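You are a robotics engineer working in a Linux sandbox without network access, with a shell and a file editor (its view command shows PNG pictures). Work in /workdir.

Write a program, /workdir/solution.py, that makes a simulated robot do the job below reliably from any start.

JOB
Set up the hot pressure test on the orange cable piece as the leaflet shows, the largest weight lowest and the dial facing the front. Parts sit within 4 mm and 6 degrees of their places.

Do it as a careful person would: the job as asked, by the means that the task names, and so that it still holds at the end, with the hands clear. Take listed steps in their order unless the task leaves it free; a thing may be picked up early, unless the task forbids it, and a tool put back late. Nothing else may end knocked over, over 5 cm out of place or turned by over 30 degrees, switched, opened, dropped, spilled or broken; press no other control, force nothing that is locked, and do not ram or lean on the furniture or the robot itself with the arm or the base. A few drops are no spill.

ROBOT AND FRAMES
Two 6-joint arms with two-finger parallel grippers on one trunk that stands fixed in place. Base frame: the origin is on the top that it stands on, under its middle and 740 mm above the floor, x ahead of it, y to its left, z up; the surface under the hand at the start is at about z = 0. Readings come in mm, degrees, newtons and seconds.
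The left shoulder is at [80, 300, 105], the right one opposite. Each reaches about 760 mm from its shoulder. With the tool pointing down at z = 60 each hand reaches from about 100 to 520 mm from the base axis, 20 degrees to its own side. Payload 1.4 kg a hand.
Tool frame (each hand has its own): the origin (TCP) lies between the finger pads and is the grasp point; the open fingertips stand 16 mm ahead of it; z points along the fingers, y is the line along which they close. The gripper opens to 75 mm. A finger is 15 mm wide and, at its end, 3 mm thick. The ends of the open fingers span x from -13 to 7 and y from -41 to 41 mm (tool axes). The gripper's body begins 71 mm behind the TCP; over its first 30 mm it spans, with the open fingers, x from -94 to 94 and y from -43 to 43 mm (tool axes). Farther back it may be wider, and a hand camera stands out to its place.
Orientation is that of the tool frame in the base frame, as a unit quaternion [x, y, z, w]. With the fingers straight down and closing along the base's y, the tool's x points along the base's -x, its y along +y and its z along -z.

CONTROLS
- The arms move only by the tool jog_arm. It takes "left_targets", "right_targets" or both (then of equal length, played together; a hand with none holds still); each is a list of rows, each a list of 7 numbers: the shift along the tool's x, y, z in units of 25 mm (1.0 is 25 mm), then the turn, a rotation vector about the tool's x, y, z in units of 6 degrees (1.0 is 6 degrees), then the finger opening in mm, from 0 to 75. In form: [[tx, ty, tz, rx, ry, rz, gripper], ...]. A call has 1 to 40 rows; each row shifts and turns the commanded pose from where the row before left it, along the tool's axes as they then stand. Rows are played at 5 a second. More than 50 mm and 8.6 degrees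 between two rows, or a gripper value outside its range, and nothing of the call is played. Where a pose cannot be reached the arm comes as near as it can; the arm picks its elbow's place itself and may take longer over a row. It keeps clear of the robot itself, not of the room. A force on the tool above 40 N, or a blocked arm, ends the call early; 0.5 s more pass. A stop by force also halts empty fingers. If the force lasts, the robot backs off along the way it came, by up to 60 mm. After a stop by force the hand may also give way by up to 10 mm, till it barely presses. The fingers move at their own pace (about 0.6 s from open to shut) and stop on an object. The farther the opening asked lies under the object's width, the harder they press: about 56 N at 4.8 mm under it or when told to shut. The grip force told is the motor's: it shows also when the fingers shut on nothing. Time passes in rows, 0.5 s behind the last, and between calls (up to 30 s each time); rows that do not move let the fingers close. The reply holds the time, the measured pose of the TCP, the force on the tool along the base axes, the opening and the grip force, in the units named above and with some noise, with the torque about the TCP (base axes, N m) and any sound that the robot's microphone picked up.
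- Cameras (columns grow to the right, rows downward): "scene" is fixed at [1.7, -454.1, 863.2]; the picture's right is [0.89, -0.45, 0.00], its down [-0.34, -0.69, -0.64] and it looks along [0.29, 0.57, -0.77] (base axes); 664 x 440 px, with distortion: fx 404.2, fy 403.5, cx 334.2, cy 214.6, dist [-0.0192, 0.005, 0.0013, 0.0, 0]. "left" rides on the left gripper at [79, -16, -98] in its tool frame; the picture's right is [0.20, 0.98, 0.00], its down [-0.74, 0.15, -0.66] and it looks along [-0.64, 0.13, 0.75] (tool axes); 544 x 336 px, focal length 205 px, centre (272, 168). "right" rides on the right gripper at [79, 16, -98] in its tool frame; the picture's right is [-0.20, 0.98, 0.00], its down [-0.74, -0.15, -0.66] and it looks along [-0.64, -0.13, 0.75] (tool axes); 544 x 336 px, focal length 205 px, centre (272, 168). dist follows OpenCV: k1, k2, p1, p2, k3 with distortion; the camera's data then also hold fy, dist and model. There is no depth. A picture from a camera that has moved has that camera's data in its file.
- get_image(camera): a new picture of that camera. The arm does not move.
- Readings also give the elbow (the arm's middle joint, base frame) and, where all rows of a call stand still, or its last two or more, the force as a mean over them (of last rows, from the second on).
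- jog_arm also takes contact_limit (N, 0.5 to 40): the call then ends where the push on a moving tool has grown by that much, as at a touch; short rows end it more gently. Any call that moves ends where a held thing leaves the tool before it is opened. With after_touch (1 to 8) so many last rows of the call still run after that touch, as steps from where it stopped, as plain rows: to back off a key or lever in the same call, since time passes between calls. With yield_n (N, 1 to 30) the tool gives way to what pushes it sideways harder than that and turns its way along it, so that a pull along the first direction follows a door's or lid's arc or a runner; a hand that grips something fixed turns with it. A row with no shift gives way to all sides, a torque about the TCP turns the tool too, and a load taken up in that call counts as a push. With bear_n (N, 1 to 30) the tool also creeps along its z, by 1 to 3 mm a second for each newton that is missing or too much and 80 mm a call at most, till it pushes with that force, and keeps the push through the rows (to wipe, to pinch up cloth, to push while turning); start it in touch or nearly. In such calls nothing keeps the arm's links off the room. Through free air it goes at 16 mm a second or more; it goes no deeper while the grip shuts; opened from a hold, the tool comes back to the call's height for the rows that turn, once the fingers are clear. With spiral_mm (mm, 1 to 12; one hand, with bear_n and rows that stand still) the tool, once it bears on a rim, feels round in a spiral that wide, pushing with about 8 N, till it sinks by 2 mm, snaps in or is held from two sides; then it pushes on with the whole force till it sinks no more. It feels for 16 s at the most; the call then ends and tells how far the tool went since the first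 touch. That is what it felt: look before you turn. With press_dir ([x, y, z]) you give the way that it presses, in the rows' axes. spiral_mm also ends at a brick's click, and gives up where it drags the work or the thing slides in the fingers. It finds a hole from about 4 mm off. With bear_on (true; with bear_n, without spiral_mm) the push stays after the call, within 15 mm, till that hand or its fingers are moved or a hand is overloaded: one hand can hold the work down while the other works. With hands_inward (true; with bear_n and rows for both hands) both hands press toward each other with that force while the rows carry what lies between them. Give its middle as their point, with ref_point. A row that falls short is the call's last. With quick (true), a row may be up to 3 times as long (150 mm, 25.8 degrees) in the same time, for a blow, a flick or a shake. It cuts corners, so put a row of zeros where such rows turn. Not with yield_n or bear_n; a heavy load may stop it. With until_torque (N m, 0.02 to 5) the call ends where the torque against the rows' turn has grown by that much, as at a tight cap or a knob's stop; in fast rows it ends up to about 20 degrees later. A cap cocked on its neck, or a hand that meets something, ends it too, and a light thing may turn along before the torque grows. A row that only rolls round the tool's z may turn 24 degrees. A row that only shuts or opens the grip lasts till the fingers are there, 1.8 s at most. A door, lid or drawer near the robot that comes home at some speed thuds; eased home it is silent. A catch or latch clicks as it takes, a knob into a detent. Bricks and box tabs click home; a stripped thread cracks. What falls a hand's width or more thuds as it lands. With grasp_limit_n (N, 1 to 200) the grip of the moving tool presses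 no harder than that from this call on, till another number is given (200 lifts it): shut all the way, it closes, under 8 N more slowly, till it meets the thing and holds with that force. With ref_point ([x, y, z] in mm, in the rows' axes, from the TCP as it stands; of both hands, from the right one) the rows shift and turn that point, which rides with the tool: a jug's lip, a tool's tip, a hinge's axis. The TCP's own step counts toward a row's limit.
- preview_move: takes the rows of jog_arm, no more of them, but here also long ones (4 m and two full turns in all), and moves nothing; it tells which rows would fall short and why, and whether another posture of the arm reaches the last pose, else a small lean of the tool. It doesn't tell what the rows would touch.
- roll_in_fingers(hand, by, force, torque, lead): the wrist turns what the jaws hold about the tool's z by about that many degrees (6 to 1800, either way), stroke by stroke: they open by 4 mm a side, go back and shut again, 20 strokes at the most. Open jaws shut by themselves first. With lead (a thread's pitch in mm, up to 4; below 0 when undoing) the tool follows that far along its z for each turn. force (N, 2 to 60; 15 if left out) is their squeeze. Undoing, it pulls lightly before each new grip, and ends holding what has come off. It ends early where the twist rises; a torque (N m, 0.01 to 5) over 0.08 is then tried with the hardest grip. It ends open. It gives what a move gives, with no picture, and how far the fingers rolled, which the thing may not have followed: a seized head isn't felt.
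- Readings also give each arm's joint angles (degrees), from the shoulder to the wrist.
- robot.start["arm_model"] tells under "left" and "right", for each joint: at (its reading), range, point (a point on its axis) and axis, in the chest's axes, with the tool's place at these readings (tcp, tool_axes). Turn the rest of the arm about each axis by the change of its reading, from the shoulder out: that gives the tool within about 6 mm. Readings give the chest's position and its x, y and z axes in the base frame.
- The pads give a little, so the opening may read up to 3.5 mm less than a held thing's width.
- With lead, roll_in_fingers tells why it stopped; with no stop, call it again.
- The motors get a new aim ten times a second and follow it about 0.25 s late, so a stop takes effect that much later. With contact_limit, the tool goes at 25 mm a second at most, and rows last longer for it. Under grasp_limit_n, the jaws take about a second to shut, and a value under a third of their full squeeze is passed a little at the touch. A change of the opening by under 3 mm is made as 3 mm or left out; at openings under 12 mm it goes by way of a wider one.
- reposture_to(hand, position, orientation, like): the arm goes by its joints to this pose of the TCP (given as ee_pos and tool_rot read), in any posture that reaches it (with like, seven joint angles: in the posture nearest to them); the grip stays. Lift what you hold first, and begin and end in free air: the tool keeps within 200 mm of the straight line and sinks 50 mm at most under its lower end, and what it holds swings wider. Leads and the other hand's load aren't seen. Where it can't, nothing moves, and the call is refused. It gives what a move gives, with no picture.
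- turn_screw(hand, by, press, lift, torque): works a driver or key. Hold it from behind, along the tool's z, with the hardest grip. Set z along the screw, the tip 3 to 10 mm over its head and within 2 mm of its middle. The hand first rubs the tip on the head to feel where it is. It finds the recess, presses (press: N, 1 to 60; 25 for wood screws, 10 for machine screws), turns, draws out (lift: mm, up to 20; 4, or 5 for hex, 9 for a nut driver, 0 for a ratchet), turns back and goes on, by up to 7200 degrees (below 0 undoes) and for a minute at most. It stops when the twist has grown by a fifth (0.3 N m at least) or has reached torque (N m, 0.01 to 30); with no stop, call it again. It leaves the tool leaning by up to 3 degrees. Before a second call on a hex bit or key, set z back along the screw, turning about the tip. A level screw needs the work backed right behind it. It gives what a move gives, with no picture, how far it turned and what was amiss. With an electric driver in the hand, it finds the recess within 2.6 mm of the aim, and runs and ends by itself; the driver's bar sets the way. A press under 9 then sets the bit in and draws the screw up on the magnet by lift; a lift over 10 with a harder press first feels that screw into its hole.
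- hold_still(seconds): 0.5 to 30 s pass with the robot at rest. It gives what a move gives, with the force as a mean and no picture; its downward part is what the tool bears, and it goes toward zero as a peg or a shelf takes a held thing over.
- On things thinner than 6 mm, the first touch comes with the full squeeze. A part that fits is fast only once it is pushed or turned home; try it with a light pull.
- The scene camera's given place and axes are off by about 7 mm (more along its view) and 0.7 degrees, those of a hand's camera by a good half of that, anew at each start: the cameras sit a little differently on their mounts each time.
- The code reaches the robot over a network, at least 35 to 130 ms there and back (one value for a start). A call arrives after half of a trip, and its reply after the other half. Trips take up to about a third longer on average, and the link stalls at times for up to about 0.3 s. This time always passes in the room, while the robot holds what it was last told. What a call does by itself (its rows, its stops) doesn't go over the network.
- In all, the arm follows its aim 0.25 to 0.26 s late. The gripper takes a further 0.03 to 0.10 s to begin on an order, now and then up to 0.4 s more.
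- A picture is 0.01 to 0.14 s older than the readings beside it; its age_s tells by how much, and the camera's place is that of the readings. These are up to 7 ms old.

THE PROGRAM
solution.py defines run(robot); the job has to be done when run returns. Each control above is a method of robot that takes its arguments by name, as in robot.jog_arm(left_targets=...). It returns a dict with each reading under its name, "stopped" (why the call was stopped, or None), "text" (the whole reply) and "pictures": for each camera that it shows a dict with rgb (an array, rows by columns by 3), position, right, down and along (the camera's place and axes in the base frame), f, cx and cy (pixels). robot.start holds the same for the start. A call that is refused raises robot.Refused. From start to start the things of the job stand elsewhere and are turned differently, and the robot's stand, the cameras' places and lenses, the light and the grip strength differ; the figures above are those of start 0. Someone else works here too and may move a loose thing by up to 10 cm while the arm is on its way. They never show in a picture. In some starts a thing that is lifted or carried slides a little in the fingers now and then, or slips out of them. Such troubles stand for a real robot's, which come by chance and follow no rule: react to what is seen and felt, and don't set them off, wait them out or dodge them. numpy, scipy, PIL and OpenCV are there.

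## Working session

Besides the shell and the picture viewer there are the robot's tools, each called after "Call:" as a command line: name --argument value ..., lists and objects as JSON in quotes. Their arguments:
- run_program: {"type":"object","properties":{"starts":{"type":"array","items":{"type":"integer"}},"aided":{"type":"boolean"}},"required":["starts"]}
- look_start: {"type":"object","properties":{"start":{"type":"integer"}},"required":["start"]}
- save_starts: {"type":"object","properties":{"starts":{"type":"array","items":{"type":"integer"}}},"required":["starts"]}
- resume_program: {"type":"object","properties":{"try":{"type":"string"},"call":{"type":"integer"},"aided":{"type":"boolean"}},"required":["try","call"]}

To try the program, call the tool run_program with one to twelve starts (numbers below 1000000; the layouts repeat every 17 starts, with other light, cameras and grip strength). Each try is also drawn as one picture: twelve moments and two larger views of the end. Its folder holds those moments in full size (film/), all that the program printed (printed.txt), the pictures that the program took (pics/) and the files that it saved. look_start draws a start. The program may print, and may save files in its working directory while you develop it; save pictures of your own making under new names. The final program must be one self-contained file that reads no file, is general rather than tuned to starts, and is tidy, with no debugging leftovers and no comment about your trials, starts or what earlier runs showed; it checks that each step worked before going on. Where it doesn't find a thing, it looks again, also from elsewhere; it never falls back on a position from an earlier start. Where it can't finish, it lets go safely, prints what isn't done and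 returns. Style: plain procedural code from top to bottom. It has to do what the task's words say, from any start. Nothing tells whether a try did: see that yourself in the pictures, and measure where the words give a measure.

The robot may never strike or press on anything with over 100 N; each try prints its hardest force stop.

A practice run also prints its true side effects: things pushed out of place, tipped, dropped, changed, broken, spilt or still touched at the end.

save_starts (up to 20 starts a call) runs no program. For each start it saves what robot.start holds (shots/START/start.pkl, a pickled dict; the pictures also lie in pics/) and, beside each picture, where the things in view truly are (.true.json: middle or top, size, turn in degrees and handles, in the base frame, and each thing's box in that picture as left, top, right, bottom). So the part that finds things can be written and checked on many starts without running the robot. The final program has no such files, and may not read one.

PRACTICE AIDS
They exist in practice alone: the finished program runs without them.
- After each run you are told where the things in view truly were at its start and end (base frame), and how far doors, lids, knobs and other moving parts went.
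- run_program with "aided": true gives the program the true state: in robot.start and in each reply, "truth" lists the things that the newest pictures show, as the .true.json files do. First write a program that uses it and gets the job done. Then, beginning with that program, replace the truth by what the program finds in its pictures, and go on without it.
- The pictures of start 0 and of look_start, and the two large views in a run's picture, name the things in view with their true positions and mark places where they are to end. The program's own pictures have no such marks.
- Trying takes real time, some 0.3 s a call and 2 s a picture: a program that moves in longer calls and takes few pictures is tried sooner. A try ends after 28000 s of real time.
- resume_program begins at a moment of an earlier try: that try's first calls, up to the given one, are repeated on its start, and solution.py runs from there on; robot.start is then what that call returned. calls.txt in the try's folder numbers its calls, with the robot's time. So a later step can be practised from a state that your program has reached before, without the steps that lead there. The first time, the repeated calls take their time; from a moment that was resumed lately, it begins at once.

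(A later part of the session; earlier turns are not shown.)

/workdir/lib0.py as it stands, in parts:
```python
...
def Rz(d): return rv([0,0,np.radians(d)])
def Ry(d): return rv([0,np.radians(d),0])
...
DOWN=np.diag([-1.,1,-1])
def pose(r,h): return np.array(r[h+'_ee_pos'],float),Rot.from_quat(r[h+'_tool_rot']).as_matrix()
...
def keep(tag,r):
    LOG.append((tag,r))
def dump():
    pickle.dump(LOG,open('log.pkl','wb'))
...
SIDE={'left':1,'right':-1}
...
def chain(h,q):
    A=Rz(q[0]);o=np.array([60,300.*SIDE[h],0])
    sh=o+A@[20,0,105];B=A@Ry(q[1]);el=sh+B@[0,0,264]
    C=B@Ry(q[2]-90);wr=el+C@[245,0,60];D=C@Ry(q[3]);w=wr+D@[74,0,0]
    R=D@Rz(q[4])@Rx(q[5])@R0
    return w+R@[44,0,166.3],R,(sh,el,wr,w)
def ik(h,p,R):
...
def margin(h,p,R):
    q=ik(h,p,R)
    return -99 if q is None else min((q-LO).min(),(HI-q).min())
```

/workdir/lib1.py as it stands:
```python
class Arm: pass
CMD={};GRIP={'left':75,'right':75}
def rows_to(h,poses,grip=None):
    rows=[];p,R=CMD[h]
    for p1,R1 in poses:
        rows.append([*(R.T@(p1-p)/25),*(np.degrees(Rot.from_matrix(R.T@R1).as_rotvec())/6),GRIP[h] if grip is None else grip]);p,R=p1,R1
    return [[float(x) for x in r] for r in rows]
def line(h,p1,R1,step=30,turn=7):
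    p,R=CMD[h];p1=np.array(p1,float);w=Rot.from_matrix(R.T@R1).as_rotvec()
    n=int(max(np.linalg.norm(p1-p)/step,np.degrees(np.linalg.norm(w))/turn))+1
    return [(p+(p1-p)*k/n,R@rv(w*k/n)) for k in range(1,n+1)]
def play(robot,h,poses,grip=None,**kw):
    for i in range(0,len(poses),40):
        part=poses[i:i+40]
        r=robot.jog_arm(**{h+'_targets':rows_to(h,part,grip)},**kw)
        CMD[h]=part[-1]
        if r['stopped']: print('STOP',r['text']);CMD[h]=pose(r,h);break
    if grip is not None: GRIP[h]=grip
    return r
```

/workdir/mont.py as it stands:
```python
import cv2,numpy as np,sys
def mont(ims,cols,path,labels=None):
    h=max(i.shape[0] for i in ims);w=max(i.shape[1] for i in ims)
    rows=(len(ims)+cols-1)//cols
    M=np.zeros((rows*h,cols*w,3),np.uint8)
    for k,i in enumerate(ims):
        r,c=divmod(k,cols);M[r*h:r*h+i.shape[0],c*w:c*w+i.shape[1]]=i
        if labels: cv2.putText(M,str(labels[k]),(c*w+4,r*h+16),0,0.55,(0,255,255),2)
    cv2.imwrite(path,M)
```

View /workdir/runs/004_start3/film.png

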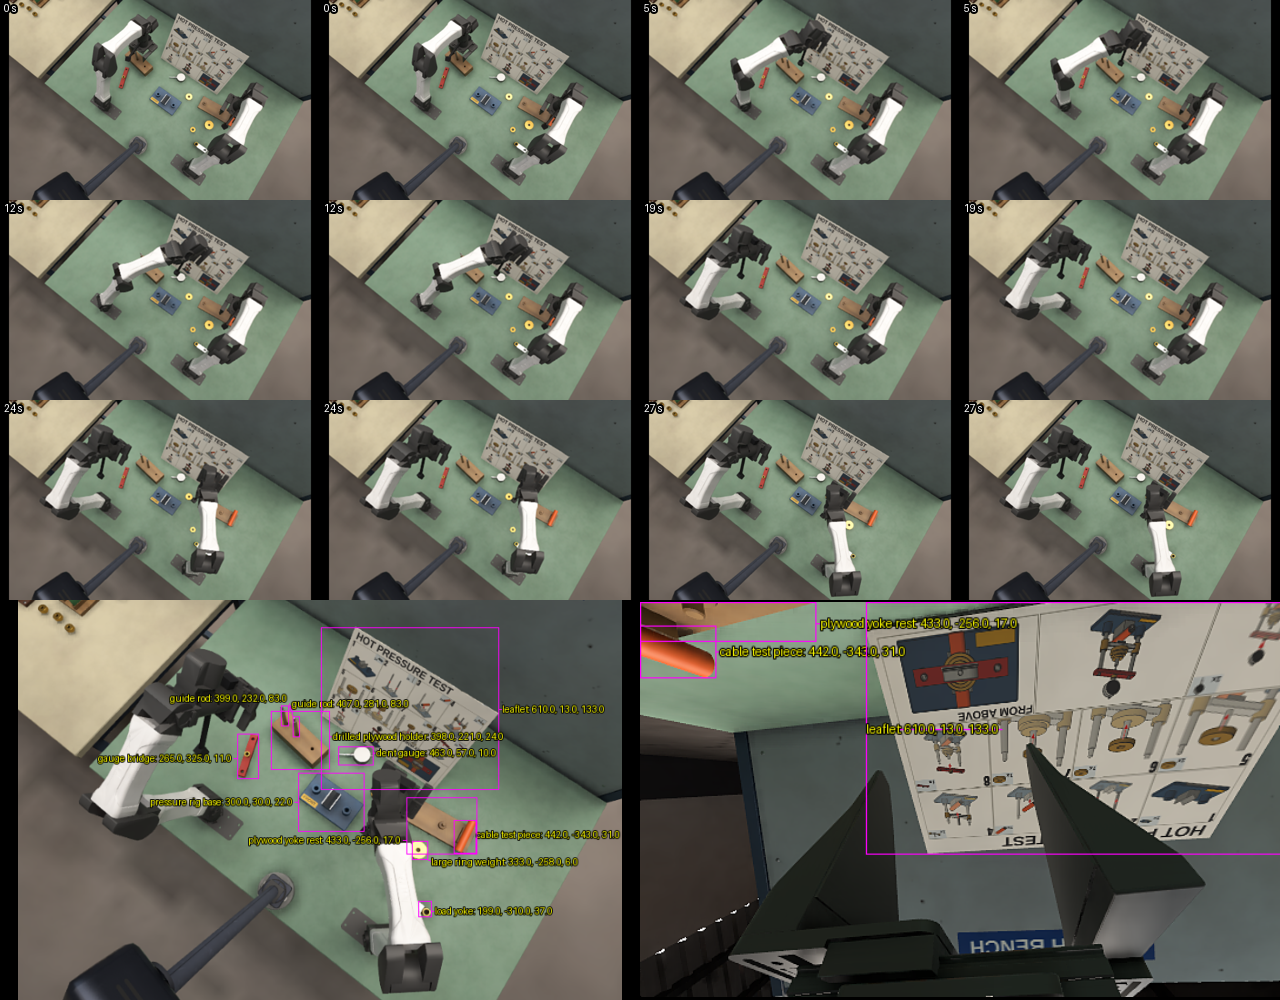

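View /workdir/v/a.png

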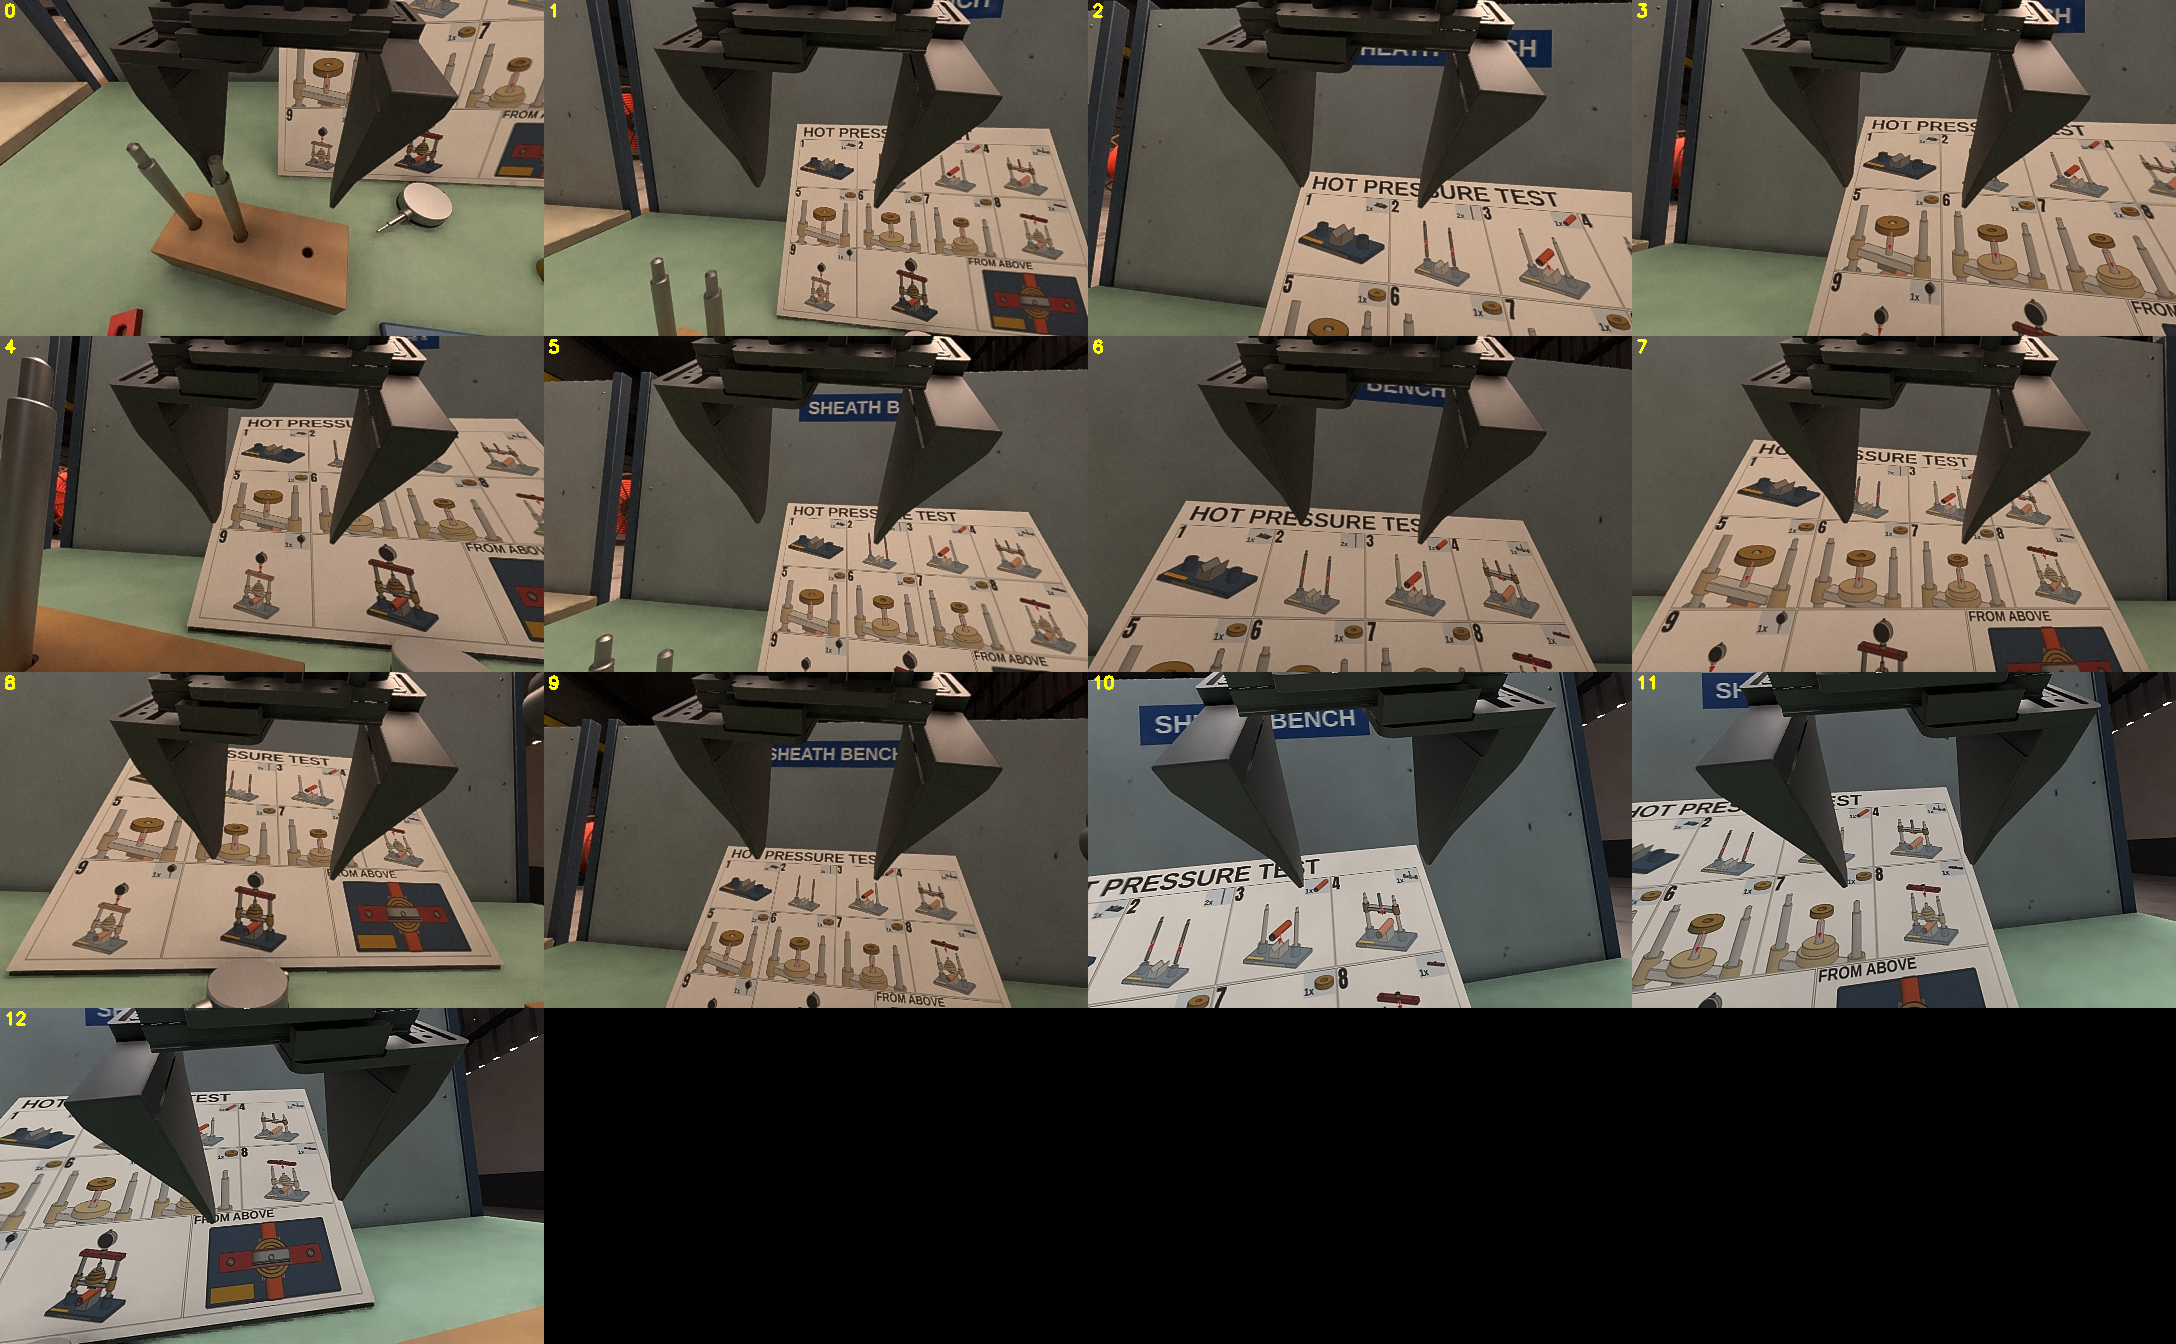

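```bash
cd /workdir; python3 -c "
from mont import *
import pickle
L=pickle.load(open('runs/004_start3/log.pkl','rb'))
ims=[]
for t,r in L[1:]:
    for c,p in r['pictures'].items(): ims.append(p['rgb'][::-1,::-1,::-1])
z=lambda i,x0,y0,x1,y1,s: cv2.resize(np.ascontiguousarray(ims[i][y0:y1,x0:x1]),None,fx=s,fy=s,interpolation=cv2.INTER_CUBIC)
mont([z(12,0,190,380,336,4),z(10,0,190,380,336,4),z(11,0,150,380,300,4)],1,'v/a.png')
print(L[1][1]['truth'])
"
```

```text
[{'name': 'guide rod', 'centre': [408.0, 295.0, 83.0], 'size': [12.0, 12.0, 153.0], 'yaw': -98.0, 'tilt': 0, 'foot_top_z': [6.0, 159.0]}, {'name': 'guide rod', 'centre': [400.0, 243.0, 83.0], 'size': [12.0, 12.0, 153.0], 'yaw': -98.0, 'tilt': 2, 'foot_top_z': [6.0, 159.0]}, {'name': 'cable test piece', 'centre': [442.0, -343.0, 31.0], 'size': [100.0, 22.0, 22.0], 'yaw': 6.0, 'tilt': 0, 'foot_top_z': [20.0, 42.0]}, {'name': 'load yoke', 'centre': [199.0, -310.0, 37.0], 'size': [132.0, 24.0, 75.0], 'yaw': -89.0, 'tilt': 0, 'foot_top_z': [0.0, 75.0]}, {'name': 'large ring weight', 'centre': [333.0, -258.0, 6.0], 'size': [52.0, 52.0, 12.0], 'yaw': -80.0, 'tilt': 0, 'foot_top_z': [0.0, 12.0]}, {'name': 'medium ring weight', 'centre': [404.0, -69.0, 5.0], 'size': [42.0, 42.0, 9.0], 'yaw': -153.0, 'tilt': 0, 'foot_top_z': [0.0, 9.0]}, {'name': 'small ring weight', 'centre': [256.0, -198.0, 4.0], 'size': [32.0, 32.0, 8.0], 'yaw': -99.0, 'tilt': 0, 'foot_top_z': [0.0, 8.0]}, {'name': 'gauge bridge', 'centre': [265.0, 325.0, 11.0], 'size': [140.0, 24.0, 22.0], 'yaw': 22.0, 'tilt': 0, 'foot_top_z': [0.0, 22.0]}, {'name': 'dent gauge', 'centre': [463.0, 57.0, 10.0], 'size': [53.0, 20.0, 108.0], 'yaw': 34.0, 'tilt': 90, 'foot_top_z': [0.0, 20.0]}, {'name': 'drilled plywood holder', 'centre': [399.0, 236.0, 24.0], 'size': [180.0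, 70.0, 48.0], 'yaw': -98.0, 'tilt': 0, 'foot_top_z': [0.0, 48.0]}, {'name': 'plywood yoke rest', 'centre': [433.0, -256.0, 17.0], 'size': [230.0, 80.0, 34.0], 'yaw': -84.0, 'tilt': 0, 'foot_top_z': [0.0, 34.0]}, {'name': 'pressure rig base', 'centre': [300.0, 30.0, 22.0], 'size': [170.0, 100.0, 43.0], 'yaw': -90.0, 'tilt': 0, 'foot_top_z': [0.0, 43.0]}, {'name': 'leaflet', 'centre': [610.0, 13.0, 133.0], 'size': [420.0, 193.0, 265.0], 'yaw': -89.0, 'tilt': 0, 'foot_top_z': [0.0, 265.0]}]
```

View /workdir/v/a.png

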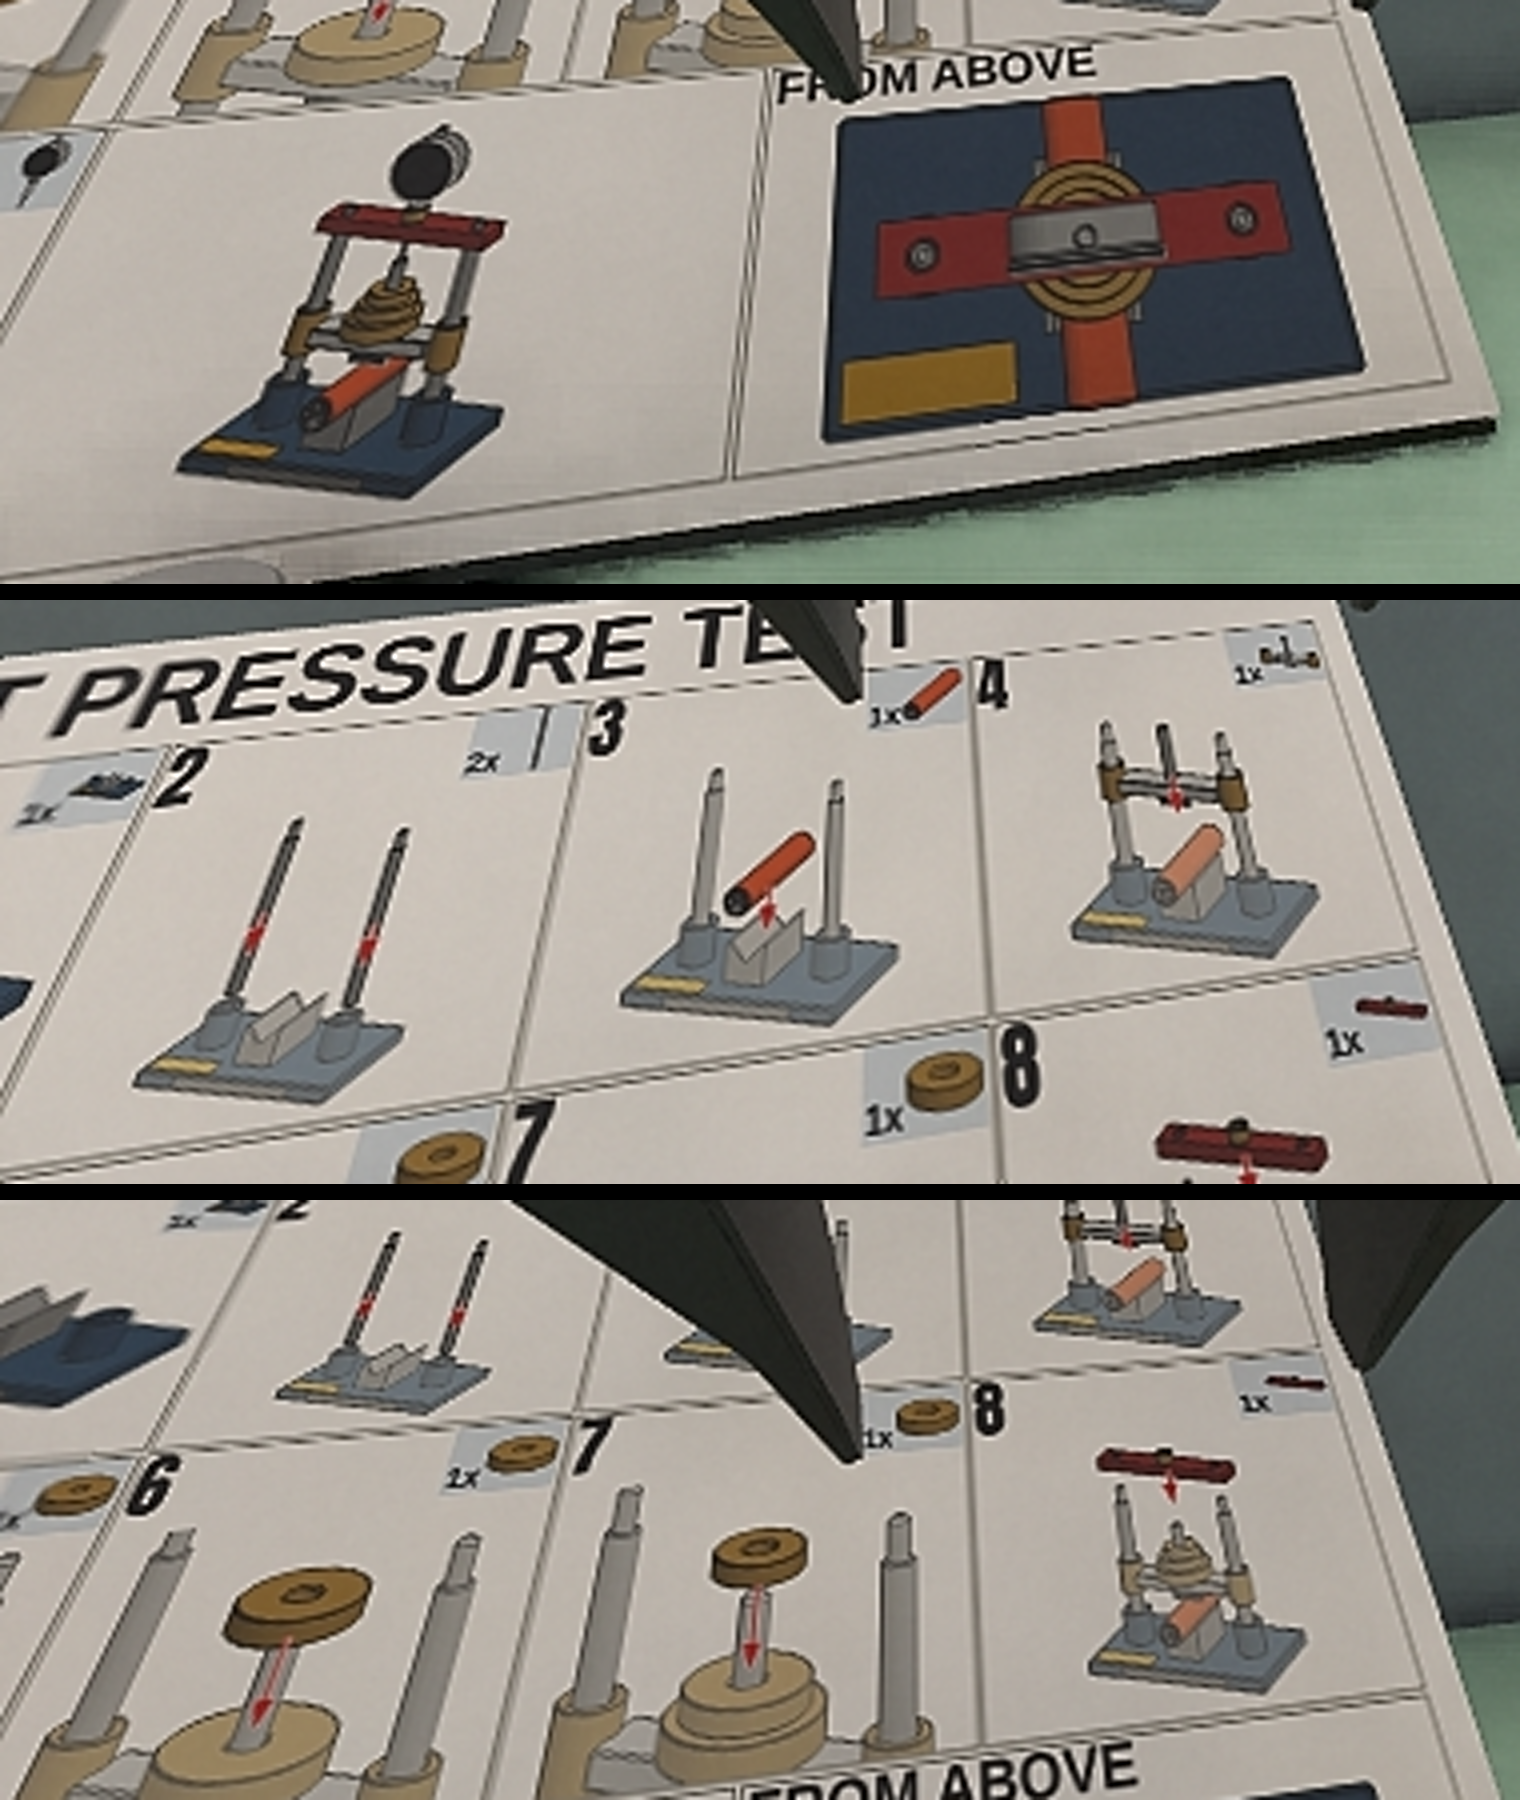

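```bash
cd /workdir; cat >> lib1.py <<'E'
def tool(az,tilt): return Rz(az)@Ry(-tilt)@DOWN
def jpath(h,p1,R1,step=6):
    q0=ik(h,*CMD[h]);q1=ik(h,p1,R1)
    n=int(max(np.abs(q1-q0).max()/step*1.0,1))
    while True:
        P=[chain(h,q0+(q1-q0)*k/n)[:2] for k in range(n+1)]
        if max(np.linalg.norm(a[0]-b[0]) for a,b in zip(P,P[1:]))<35 and max(Rot.from_matrix(a[1].T@b[1]).magnitude() for a,b in zip(P,P[1:]))<np.radians(8): return P[1:]
        n+=1
def shot(robot,h,tag,r=None,cam=None):
    if r is None: r=robot.hold_still(seconds=0.5)
    g=robot.get_image(camera=cam or h)
    d=dict(r);d.update(g);d['cmd']=dict(CMD);keep(tag,d);return d
def rise(robot,h):
    p,R=CMD[h];az=np.degrees(np.arctan2(p[1]-300*SIDE[h],p[0]-60))
    return play(robot,h,line(h,[p[0],p[1],240],Rz(az)@Ry(-27)@Rz(-az)@R))
E
cat lib0.py lib1.py > solution.py; cat >> solution.py <<'E'
def run(robot):
    s=robot.start; keep('start',s)
    for h in SIDE: CMD[h]=pose(s,h)
    T={t['name']:t for t in s['truth']}
    for h in SIDE: rise(robot,h)
    def radial(h,P): return np.degrees(np.arctan2(P[1]-300*SIDE[h],P[0]-60))
    def views(h,P,lst,tag):
        P=np.array(P,float)
        a=radial(h,P)
        Rm=tool(a,30);high=np.array([P[0],P[1],250])-Rz(a)@[30,0,0]
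        play(robot,h,jpath(h,high,Rm))
        for daz,tilt,off in lst:
            R=tool(a+daz,tilt);p=P-R@off
            if margin(h,p,R)<2: print('skip',tag,daz,tilt);continue
            r=play(robot,h,line(h,p,R)+[(p,R)])
            shot(robot,h,tag,r)
        play(robot,h,line(h,high,Rm))
    V=lambda z:[(0,0,[20,0,z]),(60,0,[20,0,z]),(-60,0,[20,0,z]),(0,-15,[35,0,z]),(0,30,[10,0,z]),(40,30,[10,0,z]),(-40,30,[10,0,z])]
    views('left',[300,80,20],V(70)+[(42,45,[10,0,60]),(0,0,[20,0,130])],'base')
    views('left',[469,67,30],[(0,10,[20,0,70]),(-30,15,[20,0,70]),(-50,25,[10,0,70])],'yoke')
    views('left',[394,265,10],[(0,0,[30,0,40]),(-30,0,[30,0,40]),(0,-15,[40,0,40]),(0,25,[15,0,40])],'gauge')
    play(robot,'left',jpath('left',np.array([300,300,260.]),tool(0,35)))
    for p,R in (([300,400,200],tool(22,40)),([290,400,140],tool(22,45)),([300,410,215],tool(22,15))):
        r=play(robot,'left',line('left',np.array(p,float),R));shot(robot,'left','rods',r)
    play(robot,'left',jpath('left',np.array([300,300,260.]),tool(0,35)))
    for p,R in (([200,290,130],tool(0,0)),([190,290,60],tool(0,0)),([190,290,60],tool(30,-15)),([200,290,130],tool(0,0))):
        r=play(robot,'left',line('left',np.array(p,float),R));shot(robot,'left','bridge',r)
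    play(robot,'left',jpath('left',np.array([300,300,260.]),tool(0,35)))
    views('right',[165,-126,10],[(0,0,[30,0,35]),(0,20,[15,0,35])],'large')
    views('right',[286,-73,10],[(0,0,[30,0,35]),(0,20,[15,0,35])],'medium')
    views('right',[412,-290,30],[(0,0,[30,0,45]),(50,10,[20,0,45]),(0,35,[10,0,45])],'cable')
    views('right',[423,-190,20],[(0,0,[30,0,90]),(0,35,[10,0,70])],'rest')
    views('right',[300,80,20],[(0,10,[20,0,70]),(-40,25,[10,0,70]),(0,40,[10,0,70])],'base')
    play(robot,'right',jpath('right',np.array([300,-200,260.]),tool(20,35)))
    play(robot,'left',jpath('left',np.array([300,60,190.]),tool(0,20)))
    for p,R in (([290,-70,200],tool(90,55)),([230,-60,170],tool(60,60))):
        r=play(robot,'right',jpath('right',np.array(p,float),R));shot(robot,'right','grip',r)
    play(robot,'right',jpath('right',np.array([300,-120,200.]),tool(90,55)))
    for R in (tool(-80,25),tool(-45,20)):
        r=play(robot,'left',jpath('left',np.array([300,40,170.]),R));shot(robot,'right','grip',r)
    for g in (52,30,10,0):
        r=play(robot,'left',[CMD['left']]*3,g);shot(robot,'left','fing',r)
    dump()
E
```

```text
(no output)
```

Call:
run_program --starts '[0]' --aided true

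```text
start 0: the program ran to its end; ended at 131 s after 100 calls; force stops 0; side effects: none; picture: runs/005_start0/film.png
truly, at the start (base frame, mm): guide rod middle [388.0, 454.0, 83.0], turned -104.0 degrees; guide rod middle [376.0, 406.0, 83.0], turned -104.0 degrees; cable test piece middle [412.0, -302.0, 31.0], turned -7.0 degrees; load yoke middle [469.0, 67.0, 37.0], turned 174.0 degrees; large ring weight middle [165.0, -126.0, 6.0], turned -69.0 degrees; medium ring weight middle [286.0, -73.0, 5.0], turned -113.0 degrees; small ring weight middle [140.0, -208.0, 4.0], turned -76.0 degrees; gauge bridge middle [153.0, 290.0, 11.0], turned -78.0 degrees; dent gauge middle [394.0, 265.0, 10.0], turned -35.0 degrees; drilled plywood holder middle [373.0, 396.0, 24.0], turned -104.0 degrees; plywood yoke rest middle [423.0, -215.0, 17.0], turned -97.0 degrees; pressure rig base middle [300.0, 80.0, 22.0], turned -90.0 degrees; leaflet middle [669.0, 93.0, 133.0], turned -92.0 degrees
truly, at the end (base frame, mm): guide rod middle [388.0, 454.0, 83.0], turned -105.0 degrees; guide rod middle [375.0, 406.0, 83.0], turned -105.0 degrees; cable test piece middle [412.0, -302.0, 31.0], turned -7.0 degrees; load yoke middle [469.0, 67.0, 37.0], turned 174.0 degrees; large ring weight middle [165.0, -126.0, 6.0], turned -69.0 degrees; medium ring weight middle [286.0, -73.0, 5.0], turned -113.0 degrees; small ring weight middle [140.0, -208.0, 4.0], turned -76.0 degrees; gauge bridge middle [153.0, 290.0, 11.0], turned -78.0 degrees; dent gauge middle [394.0, 265.0, 10.0], turned -35.0 degrees; pressure rig base middle [300.0, 80.0, 22.0], turned -90.0 degrees; plywood yoke rest middle [423.0, -215.0, 17.0], turned -97.0 degrees;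 leaflet middle [669.0, 93.0, 133.0], turned -92.0 degrees; drilled plywood holder middle [373.0, 396.0, 24.0], turned -105.0 degrees
skip base 0 -15
skip base 0 0
skip yoke 0 10
skip gauge 0 -15
skip rest 0 0
```

```bash
cd /workdir; cat >> mont.py <<'E'
import pickle
def load(run):
    L=pickle.load(open(f'runs/{run}/log.pkl','rb'));out=[]
    for t,r in L[1:]:
        for c,p in r['pictures'].items(): out.append((t,c,p,r))
    return L[0][1],out
def up(p): return np.ascontiguousarray(p['rgb'][::-1,::-1,::-1])
E
python3 -c "
from mont import *
s,D=load('005_start0')
print(len(D))
for j in range(3):
    mont([up(d[2]) for d in D[16*j:16*j+16]],4,f'v/a{j}.png',[f'{16*j+k} {d[0]}' for k,d in enumerate(D[16*j:16*j+16])])
"
```

```text
38
```

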